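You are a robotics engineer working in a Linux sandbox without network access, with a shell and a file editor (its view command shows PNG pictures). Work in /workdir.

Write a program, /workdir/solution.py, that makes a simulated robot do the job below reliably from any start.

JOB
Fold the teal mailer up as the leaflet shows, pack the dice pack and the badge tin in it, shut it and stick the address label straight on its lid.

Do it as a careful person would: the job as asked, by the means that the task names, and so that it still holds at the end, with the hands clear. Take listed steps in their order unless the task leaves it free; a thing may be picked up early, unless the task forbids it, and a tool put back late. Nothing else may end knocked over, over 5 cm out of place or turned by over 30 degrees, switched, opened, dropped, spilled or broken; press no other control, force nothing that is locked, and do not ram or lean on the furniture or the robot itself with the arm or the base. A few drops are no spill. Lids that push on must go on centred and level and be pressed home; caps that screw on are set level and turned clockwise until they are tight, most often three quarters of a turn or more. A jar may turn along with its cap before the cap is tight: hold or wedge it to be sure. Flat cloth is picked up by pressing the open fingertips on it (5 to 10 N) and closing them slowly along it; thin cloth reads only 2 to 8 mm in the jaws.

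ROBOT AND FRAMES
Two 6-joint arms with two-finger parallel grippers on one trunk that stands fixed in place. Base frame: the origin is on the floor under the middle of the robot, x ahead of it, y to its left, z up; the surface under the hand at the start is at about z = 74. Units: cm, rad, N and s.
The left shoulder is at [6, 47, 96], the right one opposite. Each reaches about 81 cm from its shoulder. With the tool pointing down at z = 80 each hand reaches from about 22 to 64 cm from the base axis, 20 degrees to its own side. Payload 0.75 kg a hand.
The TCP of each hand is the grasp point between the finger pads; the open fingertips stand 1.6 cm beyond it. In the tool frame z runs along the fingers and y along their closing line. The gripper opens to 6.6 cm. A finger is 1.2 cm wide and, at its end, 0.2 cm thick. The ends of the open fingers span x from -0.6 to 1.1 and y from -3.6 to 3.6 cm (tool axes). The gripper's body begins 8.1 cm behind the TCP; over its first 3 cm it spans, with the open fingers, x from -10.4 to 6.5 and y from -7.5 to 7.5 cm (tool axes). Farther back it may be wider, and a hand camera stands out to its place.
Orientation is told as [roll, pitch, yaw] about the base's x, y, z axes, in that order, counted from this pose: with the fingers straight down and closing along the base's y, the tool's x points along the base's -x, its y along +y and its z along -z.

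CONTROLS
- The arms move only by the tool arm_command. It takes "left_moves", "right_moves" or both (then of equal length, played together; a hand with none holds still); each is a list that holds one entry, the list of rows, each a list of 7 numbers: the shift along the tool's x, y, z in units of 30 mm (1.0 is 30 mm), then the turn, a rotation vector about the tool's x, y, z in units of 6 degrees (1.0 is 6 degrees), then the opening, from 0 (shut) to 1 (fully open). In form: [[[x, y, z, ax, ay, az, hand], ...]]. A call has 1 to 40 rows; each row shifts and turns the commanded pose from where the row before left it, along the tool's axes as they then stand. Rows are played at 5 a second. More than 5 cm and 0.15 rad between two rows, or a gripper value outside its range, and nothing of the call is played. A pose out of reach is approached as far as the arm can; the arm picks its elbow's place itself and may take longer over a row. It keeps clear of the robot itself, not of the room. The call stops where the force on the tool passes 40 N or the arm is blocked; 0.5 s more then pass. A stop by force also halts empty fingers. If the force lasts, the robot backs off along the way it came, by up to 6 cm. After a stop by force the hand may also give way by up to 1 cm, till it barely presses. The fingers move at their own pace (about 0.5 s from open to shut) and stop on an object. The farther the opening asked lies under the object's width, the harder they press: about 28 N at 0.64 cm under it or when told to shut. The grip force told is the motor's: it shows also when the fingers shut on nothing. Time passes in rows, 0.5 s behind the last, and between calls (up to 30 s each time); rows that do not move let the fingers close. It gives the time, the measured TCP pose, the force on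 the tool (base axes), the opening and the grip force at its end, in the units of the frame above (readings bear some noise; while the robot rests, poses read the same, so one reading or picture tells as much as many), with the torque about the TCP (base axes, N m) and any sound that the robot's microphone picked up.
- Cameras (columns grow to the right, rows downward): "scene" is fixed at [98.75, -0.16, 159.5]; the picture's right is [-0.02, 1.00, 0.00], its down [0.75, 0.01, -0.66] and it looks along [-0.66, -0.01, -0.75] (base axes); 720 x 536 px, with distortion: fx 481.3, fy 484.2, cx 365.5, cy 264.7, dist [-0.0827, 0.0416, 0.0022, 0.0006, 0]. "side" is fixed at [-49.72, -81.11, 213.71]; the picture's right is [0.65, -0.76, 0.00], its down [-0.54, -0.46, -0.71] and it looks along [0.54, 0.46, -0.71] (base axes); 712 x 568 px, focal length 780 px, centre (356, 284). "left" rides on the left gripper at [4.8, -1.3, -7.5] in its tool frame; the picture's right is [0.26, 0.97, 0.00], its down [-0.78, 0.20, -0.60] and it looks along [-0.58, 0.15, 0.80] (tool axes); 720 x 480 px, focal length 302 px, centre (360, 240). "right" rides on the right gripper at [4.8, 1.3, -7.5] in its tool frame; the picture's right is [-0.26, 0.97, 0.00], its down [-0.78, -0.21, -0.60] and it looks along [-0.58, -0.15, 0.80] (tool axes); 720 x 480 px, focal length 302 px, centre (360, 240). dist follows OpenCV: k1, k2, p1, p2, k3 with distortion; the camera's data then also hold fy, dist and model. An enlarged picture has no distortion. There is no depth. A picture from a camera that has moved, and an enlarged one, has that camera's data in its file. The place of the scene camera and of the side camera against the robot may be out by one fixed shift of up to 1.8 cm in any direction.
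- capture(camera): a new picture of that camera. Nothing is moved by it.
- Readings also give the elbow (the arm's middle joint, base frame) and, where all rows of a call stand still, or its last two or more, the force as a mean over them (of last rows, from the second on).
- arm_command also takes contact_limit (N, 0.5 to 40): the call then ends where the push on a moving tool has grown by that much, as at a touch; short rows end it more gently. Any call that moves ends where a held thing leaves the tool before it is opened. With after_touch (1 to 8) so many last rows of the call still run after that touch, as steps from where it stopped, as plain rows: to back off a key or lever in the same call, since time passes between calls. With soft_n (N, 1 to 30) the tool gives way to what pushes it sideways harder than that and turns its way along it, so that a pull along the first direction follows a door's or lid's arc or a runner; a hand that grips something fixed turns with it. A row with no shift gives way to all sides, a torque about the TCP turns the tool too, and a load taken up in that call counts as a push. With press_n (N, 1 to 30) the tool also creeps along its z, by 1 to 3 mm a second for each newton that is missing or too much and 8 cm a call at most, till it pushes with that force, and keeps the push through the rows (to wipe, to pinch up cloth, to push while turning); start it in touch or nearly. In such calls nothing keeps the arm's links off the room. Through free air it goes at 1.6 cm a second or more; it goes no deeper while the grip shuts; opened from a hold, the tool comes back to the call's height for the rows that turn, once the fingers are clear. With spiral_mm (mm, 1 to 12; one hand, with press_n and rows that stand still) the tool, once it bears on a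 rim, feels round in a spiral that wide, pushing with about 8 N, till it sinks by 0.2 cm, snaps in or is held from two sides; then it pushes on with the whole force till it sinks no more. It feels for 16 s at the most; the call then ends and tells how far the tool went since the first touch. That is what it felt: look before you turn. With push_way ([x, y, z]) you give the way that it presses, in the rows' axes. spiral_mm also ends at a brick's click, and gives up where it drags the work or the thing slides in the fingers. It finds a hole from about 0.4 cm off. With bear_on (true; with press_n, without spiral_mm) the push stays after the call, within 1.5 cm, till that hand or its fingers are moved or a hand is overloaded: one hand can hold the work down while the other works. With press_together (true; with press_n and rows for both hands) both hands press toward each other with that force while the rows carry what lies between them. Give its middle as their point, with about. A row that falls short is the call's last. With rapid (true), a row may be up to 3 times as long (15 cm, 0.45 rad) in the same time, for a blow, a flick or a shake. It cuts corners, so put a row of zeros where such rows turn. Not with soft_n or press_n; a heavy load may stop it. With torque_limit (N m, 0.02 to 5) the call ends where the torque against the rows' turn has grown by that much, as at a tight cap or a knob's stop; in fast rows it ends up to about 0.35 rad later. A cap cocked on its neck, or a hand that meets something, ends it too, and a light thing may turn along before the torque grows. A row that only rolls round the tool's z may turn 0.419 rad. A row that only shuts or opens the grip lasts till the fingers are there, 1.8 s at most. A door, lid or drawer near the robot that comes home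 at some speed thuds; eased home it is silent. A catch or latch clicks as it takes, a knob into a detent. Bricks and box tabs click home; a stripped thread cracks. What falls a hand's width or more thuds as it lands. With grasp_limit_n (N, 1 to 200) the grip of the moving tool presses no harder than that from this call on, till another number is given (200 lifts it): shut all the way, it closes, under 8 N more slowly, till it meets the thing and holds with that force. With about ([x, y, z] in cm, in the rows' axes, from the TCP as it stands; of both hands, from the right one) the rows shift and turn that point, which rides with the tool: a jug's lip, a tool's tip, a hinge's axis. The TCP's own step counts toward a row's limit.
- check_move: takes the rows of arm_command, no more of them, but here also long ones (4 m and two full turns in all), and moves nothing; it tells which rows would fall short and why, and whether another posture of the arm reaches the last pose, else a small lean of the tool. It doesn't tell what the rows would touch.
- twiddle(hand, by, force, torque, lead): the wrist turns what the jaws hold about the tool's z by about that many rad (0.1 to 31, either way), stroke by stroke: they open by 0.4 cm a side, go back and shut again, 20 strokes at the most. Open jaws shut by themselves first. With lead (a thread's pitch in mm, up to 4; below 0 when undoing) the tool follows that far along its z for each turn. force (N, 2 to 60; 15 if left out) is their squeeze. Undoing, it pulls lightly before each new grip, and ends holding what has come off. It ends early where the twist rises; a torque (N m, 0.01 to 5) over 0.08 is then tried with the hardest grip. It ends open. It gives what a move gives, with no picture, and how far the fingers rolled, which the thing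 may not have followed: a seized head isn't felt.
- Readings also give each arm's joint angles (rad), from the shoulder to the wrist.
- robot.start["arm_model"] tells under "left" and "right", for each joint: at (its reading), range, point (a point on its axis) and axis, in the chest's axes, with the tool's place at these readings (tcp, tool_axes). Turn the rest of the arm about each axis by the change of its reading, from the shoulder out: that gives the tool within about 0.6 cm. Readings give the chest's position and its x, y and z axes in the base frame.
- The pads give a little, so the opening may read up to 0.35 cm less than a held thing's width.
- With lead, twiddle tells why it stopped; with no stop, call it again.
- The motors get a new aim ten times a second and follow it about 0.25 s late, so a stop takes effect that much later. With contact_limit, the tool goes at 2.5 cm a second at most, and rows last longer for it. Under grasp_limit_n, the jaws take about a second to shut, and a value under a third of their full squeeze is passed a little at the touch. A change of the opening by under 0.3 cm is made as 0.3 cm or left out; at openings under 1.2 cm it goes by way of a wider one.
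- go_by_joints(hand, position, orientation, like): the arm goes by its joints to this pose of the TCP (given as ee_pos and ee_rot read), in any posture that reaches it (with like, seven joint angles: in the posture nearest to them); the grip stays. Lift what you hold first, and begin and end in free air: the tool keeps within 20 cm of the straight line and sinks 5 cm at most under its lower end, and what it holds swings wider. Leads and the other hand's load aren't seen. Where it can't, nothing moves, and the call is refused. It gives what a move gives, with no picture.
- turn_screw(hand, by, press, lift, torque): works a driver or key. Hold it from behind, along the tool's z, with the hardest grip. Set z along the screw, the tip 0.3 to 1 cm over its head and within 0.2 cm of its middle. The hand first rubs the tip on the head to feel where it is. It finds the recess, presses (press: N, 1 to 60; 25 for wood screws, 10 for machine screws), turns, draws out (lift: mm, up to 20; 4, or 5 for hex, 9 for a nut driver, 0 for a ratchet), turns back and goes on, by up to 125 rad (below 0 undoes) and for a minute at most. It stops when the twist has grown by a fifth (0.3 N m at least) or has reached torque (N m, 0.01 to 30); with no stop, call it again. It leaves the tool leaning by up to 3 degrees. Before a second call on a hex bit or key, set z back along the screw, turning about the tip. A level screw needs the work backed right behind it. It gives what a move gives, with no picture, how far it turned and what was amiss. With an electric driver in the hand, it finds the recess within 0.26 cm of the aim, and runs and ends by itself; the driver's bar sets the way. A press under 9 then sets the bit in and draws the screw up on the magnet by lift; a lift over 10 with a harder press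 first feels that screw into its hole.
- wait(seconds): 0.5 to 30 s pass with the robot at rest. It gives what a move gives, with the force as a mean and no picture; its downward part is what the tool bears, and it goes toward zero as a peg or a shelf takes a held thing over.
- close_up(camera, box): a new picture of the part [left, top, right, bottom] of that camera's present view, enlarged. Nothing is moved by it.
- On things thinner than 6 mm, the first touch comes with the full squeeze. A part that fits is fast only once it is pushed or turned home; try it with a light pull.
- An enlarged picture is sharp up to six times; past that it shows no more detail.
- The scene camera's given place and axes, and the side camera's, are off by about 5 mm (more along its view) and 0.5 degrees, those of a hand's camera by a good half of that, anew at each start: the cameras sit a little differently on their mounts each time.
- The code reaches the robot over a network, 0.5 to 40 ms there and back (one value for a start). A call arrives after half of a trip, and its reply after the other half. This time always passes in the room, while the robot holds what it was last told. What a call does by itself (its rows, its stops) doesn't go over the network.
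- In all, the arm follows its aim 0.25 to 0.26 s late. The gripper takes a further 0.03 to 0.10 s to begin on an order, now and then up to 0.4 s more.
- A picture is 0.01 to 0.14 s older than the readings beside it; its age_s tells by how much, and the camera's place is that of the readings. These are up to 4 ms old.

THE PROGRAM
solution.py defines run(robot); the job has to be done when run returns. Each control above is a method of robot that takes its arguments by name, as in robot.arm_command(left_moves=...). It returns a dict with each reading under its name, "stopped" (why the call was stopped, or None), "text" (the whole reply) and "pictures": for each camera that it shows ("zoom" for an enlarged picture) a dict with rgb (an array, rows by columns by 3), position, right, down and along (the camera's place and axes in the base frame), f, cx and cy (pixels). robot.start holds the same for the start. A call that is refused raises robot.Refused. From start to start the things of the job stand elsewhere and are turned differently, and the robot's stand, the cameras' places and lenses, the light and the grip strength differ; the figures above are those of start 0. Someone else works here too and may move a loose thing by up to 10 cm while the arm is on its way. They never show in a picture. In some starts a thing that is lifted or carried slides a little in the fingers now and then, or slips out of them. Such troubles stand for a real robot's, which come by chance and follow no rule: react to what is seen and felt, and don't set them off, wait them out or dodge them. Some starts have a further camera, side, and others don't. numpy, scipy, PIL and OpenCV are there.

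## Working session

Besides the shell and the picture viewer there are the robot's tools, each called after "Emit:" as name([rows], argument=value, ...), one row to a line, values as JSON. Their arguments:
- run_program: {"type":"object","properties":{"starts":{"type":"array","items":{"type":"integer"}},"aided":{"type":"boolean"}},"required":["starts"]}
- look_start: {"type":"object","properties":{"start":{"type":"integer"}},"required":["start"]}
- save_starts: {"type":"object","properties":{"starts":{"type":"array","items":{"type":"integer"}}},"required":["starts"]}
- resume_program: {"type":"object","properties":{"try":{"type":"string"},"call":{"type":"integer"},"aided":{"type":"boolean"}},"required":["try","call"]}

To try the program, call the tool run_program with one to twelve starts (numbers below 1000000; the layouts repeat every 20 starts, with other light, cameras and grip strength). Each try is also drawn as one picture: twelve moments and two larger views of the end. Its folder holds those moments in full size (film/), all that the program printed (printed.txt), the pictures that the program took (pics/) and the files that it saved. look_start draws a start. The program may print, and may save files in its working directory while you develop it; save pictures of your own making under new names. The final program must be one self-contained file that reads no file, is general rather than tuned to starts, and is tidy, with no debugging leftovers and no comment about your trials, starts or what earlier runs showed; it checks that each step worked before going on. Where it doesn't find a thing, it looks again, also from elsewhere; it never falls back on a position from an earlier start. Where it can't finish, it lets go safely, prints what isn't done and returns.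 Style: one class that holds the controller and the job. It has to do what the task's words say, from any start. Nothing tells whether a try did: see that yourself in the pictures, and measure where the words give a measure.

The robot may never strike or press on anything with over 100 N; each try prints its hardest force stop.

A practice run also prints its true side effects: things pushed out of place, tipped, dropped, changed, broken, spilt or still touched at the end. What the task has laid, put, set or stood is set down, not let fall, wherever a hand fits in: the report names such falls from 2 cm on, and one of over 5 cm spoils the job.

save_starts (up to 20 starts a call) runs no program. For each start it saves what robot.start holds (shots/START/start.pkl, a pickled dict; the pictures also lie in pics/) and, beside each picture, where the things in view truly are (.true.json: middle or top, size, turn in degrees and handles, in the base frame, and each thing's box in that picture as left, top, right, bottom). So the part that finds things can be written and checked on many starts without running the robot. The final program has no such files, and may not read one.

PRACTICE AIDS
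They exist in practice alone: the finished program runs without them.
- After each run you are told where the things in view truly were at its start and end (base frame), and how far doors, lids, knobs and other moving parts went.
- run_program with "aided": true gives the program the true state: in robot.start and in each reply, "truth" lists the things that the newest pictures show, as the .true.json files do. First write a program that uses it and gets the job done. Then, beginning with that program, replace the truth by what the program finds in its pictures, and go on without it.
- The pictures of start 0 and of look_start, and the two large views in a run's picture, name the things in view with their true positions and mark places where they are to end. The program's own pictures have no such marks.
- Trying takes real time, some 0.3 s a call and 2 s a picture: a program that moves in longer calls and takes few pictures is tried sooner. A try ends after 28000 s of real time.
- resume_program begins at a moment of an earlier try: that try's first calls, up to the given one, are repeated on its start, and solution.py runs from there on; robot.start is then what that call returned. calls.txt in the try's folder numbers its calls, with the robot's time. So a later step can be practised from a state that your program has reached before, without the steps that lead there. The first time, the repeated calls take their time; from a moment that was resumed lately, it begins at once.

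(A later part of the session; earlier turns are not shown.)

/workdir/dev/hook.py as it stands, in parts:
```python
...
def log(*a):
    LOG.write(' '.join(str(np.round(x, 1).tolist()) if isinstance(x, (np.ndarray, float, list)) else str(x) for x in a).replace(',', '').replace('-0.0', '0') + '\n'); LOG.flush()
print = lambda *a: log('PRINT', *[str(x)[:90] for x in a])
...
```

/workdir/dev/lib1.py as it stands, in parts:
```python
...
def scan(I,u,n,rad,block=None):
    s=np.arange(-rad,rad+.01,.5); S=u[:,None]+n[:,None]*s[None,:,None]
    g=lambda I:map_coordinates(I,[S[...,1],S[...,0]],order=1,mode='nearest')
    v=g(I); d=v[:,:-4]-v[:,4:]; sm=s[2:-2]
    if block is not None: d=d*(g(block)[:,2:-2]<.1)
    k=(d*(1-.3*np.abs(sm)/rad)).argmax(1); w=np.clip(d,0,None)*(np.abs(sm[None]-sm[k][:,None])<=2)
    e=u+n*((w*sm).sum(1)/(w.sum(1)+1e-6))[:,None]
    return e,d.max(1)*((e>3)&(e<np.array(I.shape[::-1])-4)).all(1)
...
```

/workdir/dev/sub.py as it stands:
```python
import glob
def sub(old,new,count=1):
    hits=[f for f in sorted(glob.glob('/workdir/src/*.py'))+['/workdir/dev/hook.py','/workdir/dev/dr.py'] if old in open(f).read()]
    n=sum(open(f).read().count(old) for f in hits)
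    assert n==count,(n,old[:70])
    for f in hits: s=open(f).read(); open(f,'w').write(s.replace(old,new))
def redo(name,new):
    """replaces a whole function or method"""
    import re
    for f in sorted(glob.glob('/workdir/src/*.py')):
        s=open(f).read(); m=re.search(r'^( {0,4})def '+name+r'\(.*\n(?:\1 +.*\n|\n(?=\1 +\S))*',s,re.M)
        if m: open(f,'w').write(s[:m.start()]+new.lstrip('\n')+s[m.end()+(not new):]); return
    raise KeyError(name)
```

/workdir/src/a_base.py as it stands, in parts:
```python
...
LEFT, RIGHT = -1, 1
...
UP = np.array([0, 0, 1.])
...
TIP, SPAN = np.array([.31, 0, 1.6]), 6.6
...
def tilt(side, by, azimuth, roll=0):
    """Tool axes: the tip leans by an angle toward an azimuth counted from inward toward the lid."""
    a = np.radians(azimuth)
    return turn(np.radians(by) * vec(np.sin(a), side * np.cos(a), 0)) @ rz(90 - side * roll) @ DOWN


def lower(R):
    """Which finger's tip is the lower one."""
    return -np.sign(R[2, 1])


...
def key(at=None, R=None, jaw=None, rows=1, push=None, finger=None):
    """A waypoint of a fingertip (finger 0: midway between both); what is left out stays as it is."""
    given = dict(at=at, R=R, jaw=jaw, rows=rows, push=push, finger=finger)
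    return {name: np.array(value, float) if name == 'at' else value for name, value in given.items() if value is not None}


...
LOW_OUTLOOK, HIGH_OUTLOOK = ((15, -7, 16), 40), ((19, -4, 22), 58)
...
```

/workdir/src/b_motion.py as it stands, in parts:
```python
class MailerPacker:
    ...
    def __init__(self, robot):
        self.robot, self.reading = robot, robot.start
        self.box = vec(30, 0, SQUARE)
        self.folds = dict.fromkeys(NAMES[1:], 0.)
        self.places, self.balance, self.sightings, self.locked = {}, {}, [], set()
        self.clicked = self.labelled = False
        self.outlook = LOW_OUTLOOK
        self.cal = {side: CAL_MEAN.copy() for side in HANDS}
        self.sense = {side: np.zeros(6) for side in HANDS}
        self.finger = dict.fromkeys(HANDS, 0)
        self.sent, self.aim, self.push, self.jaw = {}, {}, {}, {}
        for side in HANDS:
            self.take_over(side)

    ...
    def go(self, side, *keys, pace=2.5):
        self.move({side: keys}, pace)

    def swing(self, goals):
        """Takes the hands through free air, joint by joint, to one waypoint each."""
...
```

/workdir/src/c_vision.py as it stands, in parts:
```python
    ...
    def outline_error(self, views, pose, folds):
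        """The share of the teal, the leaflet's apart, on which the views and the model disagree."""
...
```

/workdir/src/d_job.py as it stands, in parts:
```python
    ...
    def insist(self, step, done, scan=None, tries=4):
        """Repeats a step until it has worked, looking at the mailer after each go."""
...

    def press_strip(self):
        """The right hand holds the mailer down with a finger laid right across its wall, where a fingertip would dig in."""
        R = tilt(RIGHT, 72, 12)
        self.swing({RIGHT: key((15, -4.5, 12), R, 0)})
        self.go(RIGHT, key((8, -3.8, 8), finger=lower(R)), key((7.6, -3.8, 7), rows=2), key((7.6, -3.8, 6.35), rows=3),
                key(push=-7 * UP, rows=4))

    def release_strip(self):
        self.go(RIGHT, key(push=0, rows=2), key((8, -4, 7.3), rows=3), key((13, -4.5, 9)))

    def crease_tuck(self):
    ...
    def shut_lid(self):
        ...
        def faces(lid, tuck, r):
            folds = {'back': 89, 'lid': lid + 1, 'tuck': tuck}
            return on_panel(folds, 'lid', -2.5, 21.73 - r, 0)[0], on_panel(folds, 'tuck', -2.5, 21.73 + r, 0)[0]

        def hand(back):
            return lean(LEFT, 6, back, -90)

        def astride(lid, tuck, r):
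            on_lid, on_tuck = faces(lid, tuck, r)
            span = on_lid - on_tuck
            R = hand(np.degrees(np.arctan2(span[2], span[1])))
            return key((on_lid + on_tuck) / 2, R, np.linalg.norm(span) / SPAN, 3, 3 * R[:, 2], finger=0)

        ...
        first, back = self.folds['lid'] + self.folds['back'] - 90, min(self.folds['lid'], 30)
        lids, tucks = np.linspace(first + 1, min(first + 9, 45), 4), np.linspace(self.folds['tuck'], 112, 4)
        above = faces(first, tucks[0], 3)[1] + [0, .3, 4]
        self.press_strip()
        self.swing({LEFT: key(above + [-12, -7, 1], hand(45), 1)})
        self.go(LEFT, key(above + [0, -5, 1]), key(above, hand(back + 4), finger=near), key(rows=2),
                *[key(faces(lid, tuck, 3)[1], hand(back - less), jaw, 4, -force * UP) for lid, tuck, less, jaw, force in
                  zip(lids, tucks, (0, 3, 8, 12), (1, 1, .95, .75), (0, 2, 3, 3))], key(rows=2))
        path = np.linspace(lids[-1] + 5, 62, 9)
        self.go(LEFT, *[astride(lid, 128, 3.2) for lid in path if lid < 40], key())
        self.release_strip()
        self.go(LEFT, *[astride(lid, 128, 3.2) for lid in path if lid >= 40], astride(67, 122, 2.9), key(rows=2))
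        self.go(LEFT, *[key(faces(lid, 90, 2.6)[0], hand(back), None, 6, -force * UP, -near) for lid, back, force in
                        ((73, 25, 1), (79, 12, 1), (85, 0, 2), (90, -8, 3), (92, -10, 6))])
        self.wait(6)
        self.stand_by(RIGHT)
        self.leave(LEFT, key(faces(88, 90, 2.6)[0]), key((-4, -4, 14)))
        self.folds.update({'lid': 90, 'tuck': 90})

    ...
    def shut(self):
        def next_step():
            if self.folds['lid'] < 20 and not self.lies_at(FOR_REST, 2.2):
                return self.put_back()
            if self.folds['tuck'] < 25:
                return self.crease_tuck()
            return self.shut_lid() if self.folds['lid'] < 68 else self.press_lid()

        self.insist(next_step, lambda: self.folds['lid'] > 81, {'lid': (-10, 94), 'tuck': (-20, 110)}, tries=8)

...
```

```bash
cd /workdir
python3 - <<'E'
import sys; sys.path.insert(0,'dev')
from sub import *
sub("""        def astride(lid, tuck, r):""","""        def astride(lid, tuck, r, force):""")
sub("""np.linalg.norm(span) / SPAN, 3, 3 * R[:, 2], finger=0)""","""np.linalg.norm(span) / SPAN, 3, force * R[:, 2], finger=0)""")
sub("""        path = np.linspace(lids[-1] + 5, 62, 9)
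        self.go(LEFT, *[astride(lid, 128, 3.2) for lid in path if lid < 40], key())
        self.release_strip()
        self.go(LEFT, *[astride(lid, 128, 3.2) for lid in path if lid >= 40], astride(67, 122, 2.9), key(rows=2))
""","""        self.go(LEFT, *[astride(lid, 128, 3.2, 3) for lid in np.linspace(lids[-1] + 5, 33, 4)], astride(36, 140, 3.1, 3),
                astride(38, 140, 3.1, 0))
        self.release_strip()
        self.go(LEFT, *[astride(lid, 140, 3.1, 0) for lid in (44, 50, 56, 62)], astride(68, 134, 2.8, 0), key(rows=2))
""")
E
X=x9 PEEK=shut_lid,4,side dev/mk 13 13 090_start43 s332
```

```text
090_start43 call 332
```

Emit:
resume_program(try="090_start43", call=332, aided=true)

```text
start 43: the program ran to its end; ended at 985 s after 76 calls; force stops 0; side effects: none; picture: runs/092_start43/film.png
truly, at the start (base frame, cm): teal mailer middle [28.5, 1.1, 74.1], turned -72.0 degrees; dice pack middle [57.3, 46.5, 74.9], turned -69.0 degrees; teal mailer inside top [28.9, 1.2, 74.3], turned -72.0 degrees; badge tin middle [42.8, 43.5, 74.8], turned -7.0 degrees; address label middle [38.6, -39.0, 81.5], turned -59.0 degrees; teal mailer left lid wing middle [41.0, 16.1, 74.1], turned to 0.0 degrees (shut 90.0, open 0.0); teal mailer right outer wall middle [32.4, -10.6, 74.1], turned to -0.0 degrees (shut 90.0, open 0.0); teal mailer front wall middle [20.6, -1.5, 74.1], turned to 0.0 degrees (shut 90.0, open 0.0); teal mailer right front ear middle [24.3, -12.3, 74.1], turned to -0.0 degrees (shut 90.0, open 0.0); teal mailer right wall top middle [33.4, -13.7, 74.1], turned to 0.0 degrees (shut 90.0, open 0.0); lead plug middle [41.4, 58.6, 74.7], turned -90.0 degrees; teal mailer back wall middle [36.5, 3.7, 74.1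], turned to -0.0 degrees (shut 90.0, open 0.0); teal mailer right back ear middle [39.9, -7.1, 74.1], turned to 0.0 degrees (shut 90.0, open 0.0); teal mailer left back ear middle [32.8, 14.5, 74.1], turned to 0.0 degrees (shut 90.0, open 0.0); teal mailer right inner wall middle [34.4, -16.8, 74.1], turned to 0.0 degrees (shut 90.0, open 0.0); teal mailer left inner wall middle [22.6, 19.0, 74.1], turned to 0.0 degrees (shut 90.0, open 0.0)
truly, at the end (base frame, cm): teal mailer middle [39.1, 2.7, 74.1], turned -90.0 degrees; dice pack middle [38.6, 6.4, 75.2], turned -1.0 degrees; badge tin middle [38.6, -0.4, 75.1], turned -81.0 degrees; address label middle [38.6, -39.0, 81.5], turned -59.0 degrees; teal mailer left lid wing middle [38.8, 10.5, 81.4], turned to 99.6 degrees (shut 90.0, open 0.0); teal mailer left wall top middle [39.1, 11.7, 80.0], turned to 92.8 degrees (shut 90.0, open 0.0); label feeder middle [42.8, -36.5, 77.7], turned -59.0 degrees; teal mailer tuck flap middle [33.3, 2.7, 85.2], turned to 55.3 degrees (shut 90.0, open 0.0); teal mailer left outer wall middle [39.1, 12.0, 77.1], turned to 89.6 degrees (shut 90.0, open 0.0); teal mailer left inner wall middle [39.1, 11.3, 77.1], turned to 86.5 degrees (shut 90.0, open 0.0); teal mailer right lid wing middle [38.7, -5.1, 81.4], turned to 100.1 degrees (shut 90.0, open 0.0); teal mailer right wall top middle [39.0, -6.3, 80.0], turned to 93.6 degrees (shut 90.0, open 0.0); teal mailer lid middle [40.0, 2.7, 83.1], turned to 53.6 degrees (shut 90.0, open 0.0); teal mailer right outer wall middle [39.0, -6.7, 77.1], turned to 89.6 degrees (shut 90.0, open 0.0); teal mailer front wall middle [33.7, 2.7, 77.1], turned to 90.9 degrees (shut 90.0, open 0.0); teal mailer back wall middle [44.4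, 2.7, 77.1], turned to 91.2 degrees (shut 90.0, open 0.0)
truly, parts that move: teal mailer left lid wing turns from 90 (shut) to 0 (open) degrees: 0 at the start, 0 to 99.7 on the way, 99.6 at the end; teal mailer right outer wall turns from 90 (shut) to 0 (open) degrees: -0 at the start, -0 to 90.4 on the way, 89.6 at the end; teal mailer front wall turns from 90 (shut) to 0 (open) degrees: 0 at the start, 0 to 91.3 on the way, 90.9 at the end; teal mailer right front ear turns from 90 (shut) to 0 (open) degrees: -0 at the start, -0 to -0 on the way, -0 at the end; teal mailer right wall top turns from 90 (shut) to 0 (open) degrees: 0 at the start, 0 to 93.8 on the way, 93.6 at the end; teal mailer back wall turns from 90 (shut) to 0 (open) degrees: -0 at the start, -0 to 91.3 on the way, 91.2 at the end; teal mailer right back ear turns from 90 (shut) to 0 (open) degrees: 0 at the start, 0 to 90.1 on the way, 89.5 at the end; teal mailer left back ear turns from 90 (shut) to 0 (open) degrees: 0 at the start, 0 to 89.5 on the way, 89.5 at the end
```

```bash
cd /workdir && dev/l | cut -c1-200
```

```text
/workdir/runs/092_start43
== 13 shutting the lid @332 t=898 cpu=0
336 L [-4.8 -1.5 23.7] [0.1 -0.1 0.3] 6.59 [-4 11 -3] ([37.3 2.2 74.1] -91.0)
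338 L [-2.4 -0.4 21.8] [0 0.2 0.3] 6.59 [-9 13 -3] ([37.3 2.2 74.1] -91.0)
340 L [-2.5 3.2 22.5] [0 0.1 0.3] 6.59 [-15 17 -6] ([37.3 2.2 74.1] -91.0)
342 L [-2.6 4.0 21.8] [-0.1 0.2 0.5] 6.59 [-10 11 -2] ([37.3 2.2 74.1] -91.0)
344 L [-2.4 3.4 18.8] [0.1 0.1 0.7] 6.59 [3 -3 4] ([37.3 2.3 74.1] -91.0)
346 L [-2.6 2.4 17.4] [-0.1 0.1 0.3] 6.59 [-2 1 6] l=3 tf=70 ([37.3 2.3 74.1] -91.0)
348 L [-2.6 1.9 16.4] [-0.1 0.1 0.4] 5.98 [-17 15 2] l=4 tf=92 ([37.3 2.3 74.1] -91.0)
350 L [-2.6 1.9 15.5] [-0.1 0.2 0.4] 4.99 [-13 13 2] tf=110 ([37.3 2.3 74.1] -91.0)
352 L [-2.6 1.9 15.5] [-0.1 0.3 0.4] 4.99 [-13 13 4] ([37.3 2.3 74.1] -91.0)
354 L [-2.3 2.2 14.2] [0.2 -0.2 0.8] 3.14 [14 -12 5] l=11 tf=116 ([37.3 2.3 74.1] -91.0)
356 L [-2.2 0.9 13.7] [0.3 -0.3 0.8] 3.07 [8 -9 5] l=19 ([37.3 2.3 74.1] -91.0)
358 L [-2.2 -0.2 13.0] [0.3 -0.4 1.0] 3.04 [7 -10 7] l=29 ([37.3 2.3 74.1] -91.0)
360 L [-2.1 -0.6 12.4] [0.4 -0.7 0.8] 2.94 [3 -11 5] l=37 ([37.5 2.2 74.1] -92.0)
362 L [-2.1 -0.7 12.4] [0.4 -0.6 0.8] 2.91 [4 -12 3] ([37.6 2.2 74.1] -92.0)
364 R [7.7 -3.9 6.9] [-0.2 0.0 -0.1] 0.00 [5 5 -13] l=36 ([38.1 2.2 74.1] -91.0)
366 R [12.9 -4.5 8.9] [-0.1 0.0 -0.1] 0.00 [5 6 -10] ([38.1 2.2 74.2] -91.0)
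368 STOP row 4 (left hand): the held thing left the tool; the commanded p shut_lid<_shut<_run_code
371 L [-2.2 -0.9 11.4] [0.3 -0.1 0.6] 2.43 [6 -12 -1] l=50 tf=101 ([39.5 2.2 74.1] -91.0)
373 L [-2.2 -1.4 10.1] [0.3 -0.1 0.3] 2.46 [1 -1 6] l=59 tf=96 ([39.9 2.1 74.1] -91.0)
375 L [-2.2 -1.9 9.1] [0.3 -0.1 0.3] 2.43 [0 -2 4] l=66 tf=94 ([39.9 2.1 74.2] -91.0)
377 L [-2.2 -2.3 8.5] [0.3 0.1 0.3] 2.40 [1 -2 4] l=70 tf=83 ([40.0 2.1 74.1] -91.0)
379 L [-2.2 -2.3 8.5] [0.3 0.1 0.3] 2.40 [0 -2 5] ([40.0 2.1 74.1] -91.0)
381 L [-2.4 -1.6 8.9] [0.1 0.2 0.3] 2.40 [0 1 -5] l=73 tf=69 ([40.0 2.2 74.1] -91.0)
383 L [-2.5 -2.0 8.3] [0.0 0 0.1] 2.40 [-6 11 3] l=76 ([39.8 2.3 74.2] -91.0)
385 L [-2.5 -2.2 7.7] [0 0.0 0.0] 2.40 [-8 11 2] l=80 ([39.7 2.3 74.1] -91.0)
387 L [-2.6 -2.2 7.2] [-0.1 0.0 0.0] 2.40 [-2 4 4] l=83 tf=67 ([39.7 2.3 74.1] -91.0)
389 L [-2.5 -2.3 6.7] [0 0.0 0.1] 2.37 [-9 12 6] l=85 tf=56 ([39.7 2.3 74.1] -91.0)
391 L [-2.5 -2.3 6.6] [0 0.0 0.4] 2.34 [-10 13 9] tf=52 ([39.7 2.3 74.1] -91.0)
393 L [-2.5 -2.3 6.6] [0 0.1 0.6] 2.34 [-10 12 12] tf=48 ([39.7 2.3 74.1] -91.0)
395 L [-2.5 -2.3 6.5] [0 0.0 0.6] 2.30 [-6 7 15] tf=45 ([39.7 2.3 74.1] -91.0)
402 leave [0.1 -0.2 -0.7] 379 90 8 | l 55/54 tf 51/55 llw 106/100
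PRINT The mailer is folded packed shut and labelled.
END 408 t 984.8
```

```bash
cd /workdir && cat src/c_vision.py
```

```text
    # Seeing

    def lens(self, side, cal):
        """Place and axes of a hand's camera in its tool frame."""
        axes = np.array([[-.256 * side, .9667, 0], [-.775, -.205 * side, -.597], [-.577, -.153 * side, .802]]).T
        return vec(4.81, 1.28 * side, -7.53) + cal[9:12], turn(cal[12:15]) @ Rotation.from_matrix(axes).as_matrix()

    def camera(self, side, q, cal):
        tcp, R = self.true_pose(side, q, cal)
        eye, axes = self.lens(side, cal)
        return tcp + R @ eye, R @ axes

    def look(self, side):
        rgb = self.call('capture', camera=HANDS[side])['pictures'][HANDS[side]]['rgb']
        return self.make_view(side, self.joints(side), rgb)

    def make_view(self, side, q, rgb):
        """A hand's picture, its colours balanced on the grey fingers, with where it is teal and where the robot hides the view."""
        fingers = np.zeros(rgb.shape[:2], np.uint8)
        for finger in (-1, 1):
            corners = project((FINGER_CORNERS + [0, self.width(side) / 2, 0]) * [1, finger, 1], *self.lens(side, self.cal[side]))[0]
            cv2.fillConvexPoly(fingers, cv2.convexHull(corners.astype(np.int32)), 1)
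        if side not in self.balance:
            grey = np.median(rgb[fingers > 0], 0) + 1
            self.balance[side] = np.clip(FINGER_HUE * grey[1] / grey, .8, 1.25).astype(np.float32)
        image = cv2.GaussianBlur(rgb * self.balance[side], (0, 0), .6)
        cyan = (image[..., 1] + image[..., 2]) / 2
        tealness = (cyan - image[..., 0]) / (cyan + 12)
        dark = ((image.max(2) < 88) & (tealness < .25) & (tealness > -.3)).astype(np.uint8)
        dark = cv2.morphologyEx(dark, cv2.MORPH_OPEN, np.ones((11, 11))) | fingers
        dark[[0, -1]] = dark[:, [0, -1]] = 1
        eye, axes = self.camera(side, q, self.cal[side])
        return dict(side=side, q=q, eye=eye, axes=axes, image=image, teal=np.clip((tealness - .12) / .3, 0, 1),
                    hidden=cv2.dilate(dark, np.ones((7, 7))).astype(np.float32))

    def card_frames(self, pose, folds):
        origin, B = box_frame(pose)
        turns, shifts = panel_frames(folds)
        return B @ turns, origin + shifts @ B.T

    def card_depths(self, view, pixels, turns, shifts):
        """For each pixel and panel, how far off the panel lies there; endless where it is missed."""
        eyes = np.einsum('pji,pj->pi', turns, view['eye'] - shifts)
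        ways = (rays(pixels, view['axes']) @ turns).transpose(1, 0, 2)
        far = (CARD / 2 - eyes[:, 2]) / (ways[..., 2] + 1e-9)
        return np.where((panel_at(eyes + ways * far[..., None]) == np.arange(len(NAMES))) & (far > 0), far, np.inf)

    def card_edges(self, view, pose, folds, reach):
        """Seeks the card's edges that should show in a view, reach cm around where the model has them.

        Returns the edge points in the flat blank, their panels, the pixels found with their normals,
        and for each point whether it was found.
        """
        turns, shifts = self.card_frames(pose, folds)
        eye, axes = view['eye'], view['axes']
        eyes = np.einsum('pji,pj->pi', turns, eye - shifts)
        flat = RIM + UP * CARD * (eyes[RIM_PANEL, 2:] > CARD / 2)
        R = turns[RIM_PANEL]
        points = np.einsum('nij,nj->ni', R, flat) + shifts[RIM_PANEL]
        outward = np.einsum('nij,nj->ni', R, RIM_NORMAL)
        pixels, depth = project(points, eye, axes)
        normals = across(pixels, project(points + np.cross(R[:, :, 2], outward) * .05, eye, axes)[0])
        normals *= np.sign(((project(points + outward * .05, eye, axes)[0] - pixels) * normals).sum(1))[:, None]
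        to_eye = (eye - points) / np.linalg.norm(eye - points, axis=1)[:, None]

        def other_card(pixels):
            depths = self.card_depths(view, pixels, turns, shifts)
            return np.where(np.arange(len(NAMES)) != RIM_PANEL[:, None], depths, np.inf).min(1)

        cut_shows = RIM_CUT & (CARD * FOCAL / depth * (outward * to_eye).sum(1) > 2)
        beyond = np.where(RIM_CUT, 3, .45 * FOCAL / depth)[:, None]
        shows = (other_card(pixels) > depth - .4) & (cut_shows | np.isinf(other_card(pixels + beyond * normals)))
        shows &= RIM_CUT | np.isinf(self.card_depths(view, pixels + beyond * normals, turns, shifts).min(1))
        shows &= (depth > 4) & (np.abs((R[:, :, 2] * to_eye).sum(1)) > .2) & (sample(view['hidden'], pixels, 1.) < .1)
        shows &= ~np.isin(RIM_PANEL, [NAMES.index(name) for name in self.locked if 'ear' in name or 'inner' in name])
        found, fall = find_edges(view['teal'], pixels[shows], normals[shows], reach * FOCAL / depth[shows], view['hidden'])
        return flat[shows], RIM_PANEL[shows], found, normals[shows], fall > .35

    def misfit(self, edges, frames, eye, axes):
        """How far the found edges lie from the model's, in cm."""
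        flat, panel, found, normals, seen = edges
        pixels, depth = project(np.einsum('nij,nj->ni', frames[0][panel], flat) + frames[1][panel], eye, axes)
        return (((pixels - found) * normals).sum(1) * depth / FOCAL)[seen]

    def fit_card(self, views, pose, folds, free, reaches=(1.5, 1.5, .9, .5, .3, .2)):
        """Fits the mailer's pose and the free creases to the views: the pose, the folds and what was found."""
        start = x = np.r_[pose, [folds[name] for name in free]]
        spread = np.r_[2, 2, .1, [15.] * len(free)]

        def state(x):
            return x[:3], {**folds, **dict(zip(free, x[3:]))}

        for reach in reaches:
            edges = [self.card_edges(view, *state(x), reach) for view in views]

            def residuals(x):
                frames = self.card_frames(*state(x))
                misfits = [self.misfit(e, frames, view['eye'], view['axes']) for e, view in zip(edges, views)]
                return np.r_[soften(np.concatenate(misfits), reach / 3) * 4, (x - start) / spread]

            x = least_squares(residuals, x, x_scale=spread, max_nfev=8).x
        return *state(x), np.concatenate([e[4] for e in edges])

    def outline_error(self, views, pose, folds):
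        """The share of the teal, the leaflet's apart, on which the views and the model disagree."""
        frames, wrong, teal = self.card_frames(pose, folds), 0, 1
        for view in views:
            pixels = GRID[sample(view['hidden'], GRID) < .1]
            covered = np.isfinite(self.card_depths(view, pixels, *frames).min(1))
            ways = rays(pixels, view['axes'])
            ahead = view['eye'] + ways * (LEAFLET[0] - view['eye'][0]) / np.maximum(ways[:, :1], 1e-3)
            seen = (sample(view['teal'], pixels) > .5) & (covered | (np.abs(ahead - LEAFLET) > (1, 38, 17)).any(1))
            wrong += (covered != seen).sum()
            teal += seen.sum()
        return wrong / teal

    def search_card(self, views):
        """The mailer's rough pose, wherever it may lie."""
        def error(pose):
            return self.outline_error(views, pose, self.folds)

        starts = [self.box + [x, y, a] for x in (-7, 0, 7) for y in (-8, 0, 8) for a in (-.5, 0, .5)]
        ends = []
        for pose in sorted(starts, key=error)[:3]:
            for step in (3, 3, 3, 2, 2, 1, 1, .5, .5):
                for axis in np.diag([1, 1, .05]) * step:
                    pose = min((pose, pose - axis, pose + axis), key=error)
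            ends.append(pose)
        return min(ends, key=error)

    def scan_folds(self, views, scan):
        """The folds that fit the views best, with the creases in scan tried over their ranges (from, to)."""
        moved = []
        for i, name in enumerate(NAMES[1:], 1):
            if name in scan or NAMES.index(PANELS[name][0]) in moved:
                moved.append(i)

        def score(folds):
            edges = [self.card_edges(view, self.box, folds, .25) for view in views]
            found = sum((np.where(e[4], 1, -1.5) * np.isin(e[1], moved)).sum() for e in edges)
            return found - 300 * self.outline_error(views, self.box, folds)

        ends = []
        for folds in (self.folds, {**self.folds, **{name: low for name, (low, _) in scan.items()}})[:len(scan)]:
            for name, (low, high) in scan.items():
                folds = max(({**folds, name: float(angle)} for angle in range(low, high + 1, 4)), key=score)
            ends.append(folds)
        return max(ends, key=score, default=self.folds)

    def survey(self, scan=None):
        """Looks with both hands and updates the mailer's pose and its creases.

        The creases in scan are sought over their whole range (from, to), the others near where they were.
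        """
        views = [self.look(side) for side in HANDS]
        scan = scan or {}
        free = [name for name, angle in self.folds.items() if name in scan or abs(angle) > 5 and name not in self.locked]
        for lost in (False, True):
            if lost:
                self.box = self.search_card(views)
            self.box = self.fit_card(views, self.box, self.folds, [], (1.5, 1.5, .8, .4))[0]
            self.folds = self.scan_folds(views, scan)
            self.box, self.folds, found = self.fit_card(views, self.box, self.folds, free, (.8, .5, .3, .2))
            if found.sum() > 40 and found.mean() > .6 and self.outline_error(views, self.box, self.folds) < .5:
                return
        raise RuntimeError('the mailer does not look as expected')

    def free_edges(self, view, pose):
        """The flat blank's edges in a view whose camera is not well known yet."""
        view = dict(view)
        frames = self.card_frames(pose, self.folds)
        for reach in (2.5, 2.5, 1.8, 1.2, .7, .45, .3, .2):
            edges = self.card_edges(view, pose, self.folds, reach)

            def residuals(x):
                misfit = self.misfit(edges, frames, view['eye'] + x[:3], turn(x[3:]) @ view['axes'])
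                return np.r_[soften(misfit, reach / 5) * 16, x[:3] * .3, x[3:] * 3]

            x = least_squares(residuals, np.zeros(6), x_scale=[1] * 3 + [.05] * 3, max_nfev=8).x
            view['eye'], view['axes'] = view['eye'] + x[:3], turn(x[3:]) @ view['axes']
        return self.card_edges(view, pose, self.folds, .2)

    def finger_edges(self, view, reach):
        """The outline of the open fingers, which ties the camera to the fingertips."""
        lens = self.lens(view['side'], self.cal[view['side']])
        pixels = project(FINGER_RIM, *lens)[0]
        normals = across(pixels, project(FINGER_RIM + FINGER_WAY * .01, *lens)[0])
        found, fall = find_edges(view['image'].max(2), pixels, normals, np.full(len(pixels), reach), 0 * view['hidden'])
        return found, normals * (fall > 20)[:, None]

    def fit_arms(self, sightings):
        """Fits both arms' calibration and the blank's pose in each set of views; tells how well they agree."""
        spread = np.r_[CAL_SPREAD, CAL_SPREAD, [5, 5, .2] * len(sightings)]
        poses = np.concatenate([pose for pose, _ in sightings])
        x, mean = np.r_[self.cal[LEFT], self.cal[RIGHT], poses], np.r_[CAL_MEAN, CAL_MEAN, poses]
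        for reach in (16, 8, 3):
            fingers = [[self.finger_edges(view, reach) for view in views] for _, views in sightings]

            def residuals(x):
                cal, misfits = {LEFT: x[:15], RIGHT: x[15:30]}, []
                for (_, views), outlines, pose in zip(sightings, fingers, x[30:].reshape(-1, 3)):
                    frames = self.card_frames(pose, self.folds)
                    for view, (found, normals) in zip(views, outlines):
                        side = view['side']
                        misfits.append(self.misfit(view['edges'], frames, *self.camera(side, view['q'], cal[side])) * 15)
                        misfits.append(((project(FINGER_RIM, *self.lens(side, cal[side]))[0] - found) * normals).sum(1))
                return np.r_[soften(np.concatenate(misfits), reach / 3) * .3, (x - mean) / spread]

            fit = least_squares(residuals, x, x_scale=spread, max_nfev=15)
            x = fit.x
            self.cal, self.box = {LEFT: x[:15], RIGHT: x[15:30]}, x[-3:]
        return (np.abs(fit.fun) < .3).mean()

    def calibrate(self, outlooks):
        """Looks at the flat blank from several sides and calibrates the arms on it."""
        views = []
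        middle, axes = self.in_box((self.box[0], self.box[1] / 2, SQUARE))
        for (x, y, z), by, azimuth, roll in outlooks:
            self.swing({side: key(middle + axes @ vec(side * x, y, z), axes @ tilt(side, by, azimuth, roll), 1)
                        for side in HANDS})
            views += [self.look(side) for side in HANDS]
        pose = self.search_card(views[:6])
        for view in views:
            view['edges'] = self.free_edges(view, pose)
        before, sightings = self.cal, self.sightings + [(pose, views)]
        if sum(view['edges'][4].sum() for view in views) < 300 or self.fit_arms(sightings) < .7:
            self.cal, self.box = before, pose
            raise RuntimeError('the pictures of the flat mailer do not agree')
        self.sightings = sightings
        self.stand_by(*HANDS)

    def find_thing(self, view, name, floor):
        """Fits a thing's outline to the blobs of its colour: how much of it is met, and its place."""
        eye, axes, shape = view['eye'], view['axes'], SHAPES[name] + UP * floor
        best, height = (0, None), TABLE + shape[:, 2].max()
        extent = cv2.contourArea(cv2.convexHull(shape[:, :2].astype(np.float32)))
        for mask in colour_masks(view['image'], name):
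            mask = cv2.morphologyEx(mask.astype(np.uint8), cv2.MORPH_CLOSE, np.ones((3, 3)))
            for contour in cv2.findContours(mask, cv2.RETR_EXTERNAL, cv2.CHAIN_APPROX_NONE)[0]:
                pixels = contour[::max(1, len(contour) // 120), 0].astype(float)
                ways = rays(pixels, axes)
                if len(pixels) < 40 or ways[:, 2].max() > -.2:
                    continue
                flat = (eye + ways * ((height - eye[2]) / ways[:, 2:]))[:, :2].astype(np.float32)
                middle, _, angle = cv2.minAreaRect(flat)
                if not (.25 < cv2.contourArea(cv2.convexHull(flat)) / extent < 2.5 and 15 < middle[0] < 78):
                    continue

                def misfit(place):
                    origin, B = box_frame(place)
                    corners, depth = project(origin + shape @ B.T, eye, axes)
                    corners = corners[cv2.convexHull(corners.astype(np.float32), returnPoints=False)[:, 0]]
                    normals = -across(corners, np.roll(corners, -1, 0))
                    outside = (pixels @ normals.T - (corners * normals).sum(1)).max(1) + .5
                    return outside * depth.mean() / FOCAL, cv2.arcLength(corners.astype(np.float32), True)

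                for quarter in TURNS[name]:
                    start = place = vec(*middle, np.radians(angle + quarter))
                    for scale in (.4, .12):
                        place = least_squares(lambda x: np.r_[soften(misfit(x)[0], scale), (x - start) * .05],
                                              place, x_scale=[1, 1, .3], max_nfev=10).x
                    off, around = misfit(place)
                    met = np.exp(-(off / .25) ** 2).mean() * min(1, cv2.arcLength(contour, True) / around)
                    if met > best[0]:
                        best = met, place
        return best
```

```bash
cd /workdir && grep -A40 "== 13" runs/090_start43/log.txt | cut -c1-150; python3 - <<'E'
import re,glob,collections
st=collections.defaultdict(list)
for f in glob.glob('runs/08[06]_*/log.txt'):
    s=None
    for l in open(f):
        if l.startswith('=='): s=int(l.split()[1])
        m=re.search(r'\] (\d+) (\d+) (\d+) \|',l)
        if m: st[s].append([int(x) for x in m.groups()])
import numpy as np
for s in sorted(st):
    a=np.array(st[s]); print(s,len(a),'n',a[:,0].min(),'found',a[:,1].min(),np.median(a[:,1]),'err',np.median(a[:,2]),np.sort(a[:,2])[-3:])
E
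```

```text
== 13 shutting the lid @318 t=852 cpu=13
332 crease_tuck [0.1 0.1 -0.7] 409 84 22 | l -3/-1 tf 56/45
346 leave [0.1 -0.2 -0.7] 396 91 10 | l 54/54 tf 50/53 llw 105/100
360 leave [0.3 -0.2 0.3] 349 90 10 | l 50/54 tf 63/64 rlw 108/100
374 leave [0.4 -0.3 -0.4] 408 90 8 | bw 94/91 l 51/54 tf 49/54 llw 100/100
388 leave [0.3 -0.2 -0.6] 408 93 8 | l 49/54 tf 54/54 rlw 116/100
402 leave [0.3 -0.2 0] 381 74 32 | l 89/54 tf 89/54
== 14 sticking the label on @402 t=1192 cpu=42
404   label met 0.67 [0.1 0.2 -0.1]
406   label met 0.86 [0.0 0.1 0]
PRINT Trying again: the left hand cannot reach [ 0.6 -1.1 23.7]
422 stick_label [0.1 -0.3 -0.4] 343 66 37 |
424   label met 0.34 [8.2 -36.7 28.4]
426   label met 0.38 [19.9 -35.0 18.8]
428   label met 0.32 [17.1 -36.9 28.9]
430   label met 0.39 [4.9 -67.0 -26.4]
432   label met 0.23 [5.1 -100.0 43.7]
434   label met 0.40 [13.0 -11.0 28.2]
436   label met 0.37 [27.1 -29.7 -53.5]
438   label met 0.19 [25.1 -33.4 48.5]
440   label met 0.34 [-30.0 -74.6 48.9]
442   label met 0.39 [-13.5 -75.2 29.5]
444   label met 0.41 [-20.9 -85.4 35.0]
446   label met 0.44 [21.2 -102.1 35.4]
PRINT Trying again: the address label is not to be seen
457 stick_label [0.2 -0.2 -0.5] 364 67 37 |
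459   label met 0.52 [-11.9 -39.0 28.3]
461   label met 0.48 [21.5 1.5 27.4]
463   label met 0.31 [0.2 -20.8 17.6]
465   label met 0.41 [11.1 -39.6 28.8]
467   label met 0.29 [14.6 -37.6 -62.1]
469   label met 0.39 [2.2 -3.0 6.3]
471   label met 0.48 [1.5 0.9 -20.0]
473   label met 0.38 [0.9 0.8 -13.4]
475   label met 0.35 [19.7 -133.6 -33.8]
477   label met 0.39 [-13.6 -76.7 28.5]
479   label met 0.37 [3.7 -132.9 59.8]
PRINT Trying again: the address label is not to be seen
490 stick_label [0.1 -0.2 -0.5] 362 67 32 |
PRINT Not done: sticking the label on (the card does not stay as it should).
END 496 t 1360.2
0 16 n 335 found 86 95.0 err 2.5 [5 9 9]
1 3 n 412 found 93 96.0 err 1.0 [1 1 2]
2 41 n 455 found 89 96.0 err 3.0 [4 4 4]
3 48 n 308 found 87 94.0 err 2.0 [5 5 5]
4 48 n 348 found 90 96.0 err 3.0 [8 8 9]
5 33 n 210 found 78 92.0 err 5.0 [10 10 10]
6 48 n 217 found 73 95.5 err 5.0 [10 11 13]
7 20 n 113 found 59 88.0 err 5.0 [23 23 23]
8 30 n 219 found 81 94.0 err 8.0 [10 13 14]
9 60 n 168 found 87 96.0 err 8.0 [12 13 14]
10 15 n 197 found 89 92.0 err 7.0 [ 9 10 13]
11 30 n 377 found 87 96.0 err 13.0 [19 22 24]
12 30 n 371 found 81 95.0 err 19.0 [22 23 24]
13 30 n 40 found 16 94.0 err 17.0 [24 38 69]
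14 28 n 397 found 85 91.0 err 35.5 [42 42 44]
```

```bash
cd /workdir
python3 - <<'E'
import sys; sys.path.insert(0,'dev')
from sub import *
sub("""        def astride(lid, tuck, r, force):""","""        def astride(lid, tuck, r):""")
sub("""np.linalg.norm(span) / SPAN, 3, force * R[:, 2], finger=0)""","""np.linalg.norm(span) / SPAN, 3, 3 * R[:, 2], finger=0)

        def shove(lid, back, force):
            return key(faces(lid, 90, 2.6)[0], hand(back), None, 6, -force * UP, -near)""")
sub("""        self.go(LEFT, *[astride(lid, 128, 3.2, 3) for lid in np.linspace(lids[-1] + 5, 33, 4)], astride(36, 140, 3.1, 3),
                astride(38, 140, 3.1, 0))
        self.release_strip()
        self.go(LEFT, *[astride(lid, 140, 3.1, 0) for lid in (44, 50, 56, 62)], astride(68, 134, 2.8, 0), key(rows=2))
        self.go(LEFT, *[key(faces(lid, 90, 2.6)[0], hand(back), None, 6, -force * UP, -near) for lid, back, force in
                        ((73, 25, 1), (79, 12, 1), (85, 0, 2), (90, -8, 3), (92, -10, 6))])
""","""        self.go(LEFT, *[astride(lid, 128, 3.2) for lid in np.linspace(lids[-1] + 5, 62, 9)], astride(67, 122, 2.9), key(rows=2))
        self.go(LEFT, shove(73, 25, 1), shove(77, 16, 1))
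        self.release_strip()
        self.go(LEFT, shove(85, 0, 2), shove(90, -8, 3), shove(92, -10, 6))
""")
redo('press_strip','''    def press_strip(self):
        """The right hand holds the mailer down, clear of the wing, with a finger laid across its wall: a tip would dig in."""
        R = tilt(RIGHT, 72, 12)
        self.swing({RIGHT: key((15, -5.2, 12), R, 0)})
        self.go(RIGHT, key((8.4, -4.5, 8), finger=lower(R)), key((7.95, -4.5, 7), rows=2), key((7.95, -4.5, 6.35), rows=3),
                key(push=-6 * UP, rows=4))
''')
redo('release_strip','''    def release_strip(self):
        self.go(RIGHT, key(push=0, rows=2), key((8.6, -4.7, 7), rows=3), key((13, -5.5, 9)))
''')
sub("""        for folds in (self.folds, {**self.folds, **{name: low for name, (low, _) in scan.items()}})[:len(scan)]:
""","""        starts = [{name: low + share * (high - low) for name, (low, high) in scan.items()} for share in (0, .55) if len(scan) > 1]
        for start in [{}] + starts:
            folds = {**self.folds, **start}
""")
sub("return max(ends, key=score, default=self.folds)","return max(ends, key=score)")
sub("""            if found.sum() > 40 and found.mean() > .6 and self.outline_error(views, self.box, self.folds) < .5:
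""","""            self.mismatch = self.outline_error(views, self.box, self.folds)
            if found.sum() > 40 and found.mean() > .6 and self.mismatch < .55:
""")
sub("""        self.outlook = LOW_OUTLOOK
""","""        self.outlook, self.mismatch = LOW_OUTLOOK, 0
""")
sub("""        self.insist(next_step, lambda: self.folds['lid'] > 81, {'lid': (-10, 94), 'tuck': (-20, 110)}, tries=8)""",
"""        self.insist(next_step, lambda: self.folds['lid'] > 81 and self.mismatch < .2, {'lid': (-10, 94), 'tuck': (-20, 110)}, tries=8)""")
E
grep -n "def scan_folds" -A22 src/c_vision.py | tail -12; cat dev/reg.py | head -30;  X=x9 PEEK=shut_lid,6,side dev/mk 13 13 090_start43 s332
```

```text
142-
143-        ends = []
144-        starts = [{name: low + share * (high - low) for name, (low, high) in scan.items()} for share in (0, .55) if len(scan) > 1]
145-        for start in [{}] + starts:
146-            folds = {**self.folds, **start}
147-            for name, (low, high) in scan.items():
148-                folds = max(({**folds, name: float(angle)} for angle in range(low, high + 1, 4)), key=score)
149-            ends.append(folds)
150-        return max(ends, key=score)
151-
152-    def survey(self, scan=None):
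153-        """Looks with both hands and updates the mailer's pose and its creases.
# reg.py run..: replays all surveys of these runs offline; prints quality and errors against truth
import sys; sys.path.insert(0,'/workdir/dev')
from ov import *
def short(n): return ''.join(w[0] for w in {'front': 'front wall', 'back': 'back wall', 'tuck': 'tuck flap'}.get(n, n.replace(' wing', ' lid wing')).split())
fc=P.fit_card
def fit(views,*a):
    r=fc(views,*a); P.q=(r[2].sum(),r[2].mean(),P.outline_error(views,r[0],r[1])); return r
P.fit_card=fit
for run in sys.argv[1:]:
    R=load(run); Q=[]; bad=[]
    for n,r in R.items():
        if 'after' not in r: continue
        V={k['side']:view(k) for k in (R[n-1],r)}; P.look=lambda s:V[s]
        try: P.survey(r['scan'])
        except RuntimeError: bad.append('%d:LOST'%n); continue
        m=r['T'].get('teal mailer'); e=P.box-vec(*m['centre'][:2],np.radians(m['yaw']))-(0 if r['gauge'] is None else r['gauge'])
        Q.append((*P.q,np.linalg.norm(e[:2]),abs(e[2])*57.3))
        bad+=['%d:%s %.0f/%.0f'%(n,short(k),P.folds[k],r['TF'][k]) for k in (r['scan'] or {}) if k in r['TF'] and abs(P.folds[k]-r['TF'][k])>8]
    Q=np.array(Q); print(run,'n %d min %d | found %.2f min %.2f | outl %.2f max %.2f | pos %.2f max %.2f | yaw %.2f max %.1f'%(Q[:,0].mean(),Q[:,0].min(),Q[:,1].mean(),Q[:,1].min(),Q[:,2].mean(),Q[:,2].max(),Q[:,3].mean(),Q[:,3].max(),Q[:,4].mean(),Q[:,4].max()),*bad,flush=True)
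090_start43 call 332
```

Emit:
resume_program(try="090_start43", call=332, aided=true)

```text
start 43: the program ran to its end; ended at 977 s after 53 calls; force stops 0; side effects: none; picture: runs/093_start43/film.png
truly, at the start (base frame, cm): teal mailer middle [28.5, 1.1, 74.1], turned -72.0 degrees; dice pack middle [57.3, 46.5, 74.9], turned -69.0 degrees; teal mailer inside top [28.9, 1.2, 74.3], turned -72.0 degrees; badge tin middle [42.8, 43.5, 74.8], turned -7.0 degrees; address label middle [38.6, -39.0, 81.5], turned -59.0 degrees; teal mailer left lid wing middle [41.0, 16.1, 74.1], turned to 0.0 degrees (shut 90.0, open 0.0); teal mailer right outer wall middle [32.4, -10.6, 74.1], turned to -0.0 degrees (shut 90.0, open 0.0); teal mailer front wall middle [20.6, -1.5, 74.1], turned to 0.0 degrees (shut 90.0, open 0.0); teal mailer right front ear middle [24.3, -12.3, 74.1], turned to -0.0 degrees (shut 90.0, open 0.0); teal mailer right wall top middle [33.4, -13.7, 74.1], turned to 0.0 degrees (shut 90.0, open 0.0); lead plug middle [41.4, 58.6, 74.7], turned -90.0 degrees; teal mailer back wall middle [36.5, 3.7, 74.1], turned to -0.0 degrees (shut 90.0, open 0.0); teal mailer right back ear middle [39.9, -7.1, 74.1], turned to 0.0 degrees (shut 90.0, open 0.0); teal mailer left back ear middle [32.8, 14.5, 74.1], turned to 0.0 degrees (shut 90.0, open 0.0); teal mailer right inner wall middle [34.4, -16.8, 74.1], turned to 0.0 degrees (shut 90.0, open 0.0); teal mailer left inner wall middle [22.6, 19.0, 74.1], turned to 0.0 degrees (shut 90.0, open 0.0)
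truly, at the end (base frame, cm): teal mailer inside top [38.4, 2.0, 74.3], turned -94.0 degrees; address label middle [38.6, -39.0, 81.5], turned -59.0 degrees; teal mailer left wall top middle [38.7, 11.1, 80.0], turned to 92.9 degrees (shut 90.0, open 0.0); label feeder middle [42.8, -36.5, 77.7], turned -59.0 degrees; teal mailer left outer wall middle [38.7, 11.4, 77.1], turned to 89.5 degrees (shut 90.0, open 0.0); teal mailer right wall top middle [37.4, -6.9, 80.0], turned to 93.7 degrees (shut 90.0, open 0.0); teal mailer left lid wing middle [38.7, 9.9, 77.7], turned to 99.6 degrees (shut 90.0, open 0.0); teal mailer left inner wall middle [38.6, 10.7, 77.1], turned to 86.4 degrees (shut 90.0, open 0.0); teal mailer right outer wall middle [37.4, -7.3, 77.1], turned to 89.5 degrees (shut 90.0, open 0.0); teal mailer right inner wall middle [37.4, -6.5, 77.1], turned to 85.6 degrees (shut 90.0, open 0.0); teal mailer right lid wing middle [37.6, -5.7, 77.7], turned to 100.2 degrees (shut 90.0, open 0.0); teal mailer lid middle [38.1, 2.1, 79.8], turned to 91.5 degrees (shut 90.0, open 0.0); teal mailer front wall middle [32.6, 2.5, 77.1], turned to 89.3 degrees (shut 90.0, open 0.0); teal mailer tuck flap middle [32.9, 2.4, 77.0], turned to 88.1 degrees (shut 90.0, open 0.0); teal mailer back wall middle [43.4, 1.7, 77.1], turned to 91.0 degrees (shut 90.0, open 0.0); lead plug middle [41.4, 58.6, 74.7], turned -90.0 degrees
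truly, parts that move: teal mailer left lid wing turns from 90 (shut) to 0 (open) degrees: 0 at the start, 0 to 99.7 on the way, 99.6 at the end; teal mailer right outer wall turns from 90 (shut) to 0 (open) degrees: -0 at the start, -0 to 90.4 on the way, 89.5 at the end; teal mailer front wall turns from 90 (shut) to 0 (open) degrees: 0 at the start, 0 to 89.9 on the way, 89.3 at the end; teal mailer right front ear turns from 90 (shut) to 0 (open) degrees: -0 at the start, -0 to -0 on the way, -0 at the end; teal mailer right wall top turns from 90 (shut) to 0 (open) degrees: 0 at the start, 0 to 93.9 on the way, 93.7 at the end; teal mailer back wall turns from 90 (shut) to 0 (open) degrees: -0 at the start, -0 to 91 on the way, 91 at the end; teal mailer right back ear turns from 90 (shut) to 0 (open) degrees: 0 at the start, 0 to 90.1 on the way, 89.5 at the end; teal mailer left back ear turns from 90 (shut) to 0 (open) degrees: 0 at the start, 0 to 89.5 on the way, 89.5 at the end
```

```bash
cd /workdir && dev/l | cut -c1-200
```

```text
/workdir/runs/093_start43
== 13 shutting the lid @332 t=898 cpu=0
336 L [-2.5 -2.3 21.5] [-0.2 0.2 0.4] 6.59 [-6 12 -2] ([37.3 2.2 74.1] -91.0)
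338 L [-2.6 3.3 22.4] [-0.1 0.2 0.2] 6.59 [-14 17 -6] ([37.3 2.3 74.1] -91.0)
340 L [-2.4 3.8 19.9] [0.1 0.1 0.5] 6.59 [4 -5 5] ([37.3 2.3 74.1] -91.0)
342 L [-2.5 2.5 17.6] [0 0.1 0.5] 6.59 [-5 4 3] l=3 tf=65 ([37.3 2.3 74.1] -91.0)
344 L [-2.5 1.8 15.8] [0 0.1 0.4] 5.34 [-17 16 2] l=6 tf=102 ([37.3 2.3 74.1] -91.0)
346 L [-2.5 1.8 15.6] [0 0.2 0.5] 4.99 [-13 11 4] tf=109 ([37.3 2.3 74.1] -91.0)
348 L [-2.4 1.7 14.2] [0.1 -0.2 1.0] 3.14 [12 -14 7] l=17 tf=116 ([37.3 2.3 74.1] -91.0)
350 L [-2.3 0.1 13.3] [0.2 -0.3 1.0] 3.14 [6 -10 8] l=28 ([37.4 2.3 74.1] -91.0)
352 L [-2.2 -1.3 11.6] [0.3 -0.5 0.6] 3.14 [3 -11 4] l=43 ([37.5 2.2 74.1] -92.0)
354 L [-2.2 -2.0 10.2] [0.3 -0.3 0.7] 3.14 [-4 -2 8] l=54 ([37.7 2.1 74.1] -93.0)
356 L [-2.3 -2.5 8.3] [0.2 0.0 0.2] 2.94 [-1 -1 6] l=67 tf=112 ([38.1 2.0 74.1] -94.0)
358 L [-2.3 -2.5 8.3] [0.2 0.1 0.2] 2.94 [-2 0 5] ([38.1 2.0 74.1] -94.0)
360 L [-2.5 -1.6 9.1] [0.0 0.3 0.6] 3.20 [2 0 -5] tf=104 ([38.1 2.0 74.2] -94.0)
362 L [-2.5 -1.9 8.2] [0 0.2 0.3] 3.20 [-6 12 4] l=74 tf=102 ([38.1 2.0 74.1] -94.0)
364 R [10.8 -4.9 7.9] [0 0.2 -0.1] 0.00 [6 5 -11] ([38.1 2.0 74.1] -94.0)
366 R [12.9 -5.3 8.9] [-0.1 0.2 -0.1] 0.00 [6 6 -11] ([38.1 2.0 74.1] -94.0)
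368 L [-2.5 -2.2 7.0] [0 0.1 0.2] 3.20 [-7 10 2] l=82 tf=96 ([38.0 2.1 74.1] -94.0)
370 L [-2.6 -2.2 6.2] [-0.1 0.1 0.1] 3.17 [-10 11 3] l=88 tf=91 ([38.0 2.1 74.1] -94.0)
372 L [-2.6 -2.3 5.8] [-0.1 0 -0.1] 3.17 [-9 11 5] l=91 tf=88 ([38.0 2.1 74.1] -94.0)
379 leave [0.4 -0.2 0.1] 418 90 6 | l 81/92 tf 91/88
PRINT The mailer is folded packed shut and labelled.
END 385 t 976.9
```

```bash
cd /workdir && python3 dev/ov.py 093_start43 379
```

```text
Traceback (most recent call last):
  File "/workdir/dev/ov.py", line 31, in <module>
    if R is None or a.endswith(':'): R=load(a.rstrip(':')); continue
                                       ~~~~^^^^^^^^^^^^^^^
  File "/workdir/dev/ov.py", line 11, in load
    for r in [r for r in caps if r['side']==k and r['w'][k>0]>6.4][:1]: view(r)
                                 ~^^^^^^^^
KeyError: 'side'
```

View /workdir/v/a.png

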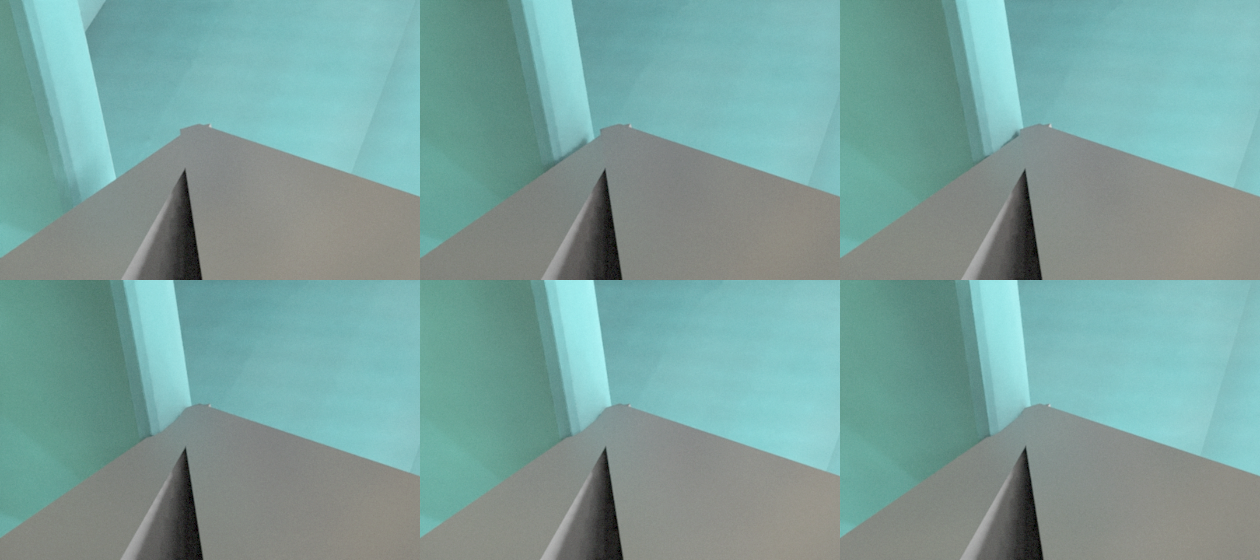

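```bash
cd /workdir && sed -i "s/if r\['side'\]==k and r\['w'\]/if r.get('side')==k and r['w']/" dev/ov.py && python3 dev/ov.py 093_start43 379; grep -h -B1 "== 14" runs/08[06]_*/log.txt | grep -v "==" | grep -v "^--" | cut -c1-90
```

```text
344 leave [0.2 -0.1 -0.4] 468 94 6 | l 84/92 tf 89/88
373 leave [0.2 0 0.5] 462 93 7 | l 85/92 tf 89/88
339 leave [0.2 0 0.5] 454 93 6 | l 84/91 tf 89/88
353 leave [0.1 0.0 0.7] 454 95 6 | l 85/91 tf 92/88
359 leave [0.3 0.0 -0.2] 467 92 11 | l 84/91 tf 89/88
350 leave [0 0.2 0] 393 85 5 | l 84/92 tf 87/88
345 leave [0.1 -0.1 0.9] 451 94 9 | l 84/92 tf 96/88
342 leave [0.2 0.0 0.7] 462 92 10 | l 84/91 tf 90/88
340 leave [0 0.1 0.6] 473 94 8 | l 85/91 tf 90/88
355 leave [0.1 0.1 0.0] 455 96 8 | l 83/91 tf 91/88
399 leave [0.0 0.0 -0.1] 452 92 4 | l 84/92 tf 88/88
351 leave [0.1 -0.1 0.1] 483 96 5 | l 85/91 tf 89/88
362 leave [0.1 0.1 0.2] 458 94 9 | l 85/92 tf 88/88
344 leave [0.1 0.1 -0.2] 453 91 9 | l 84/92 tf 90/88
```

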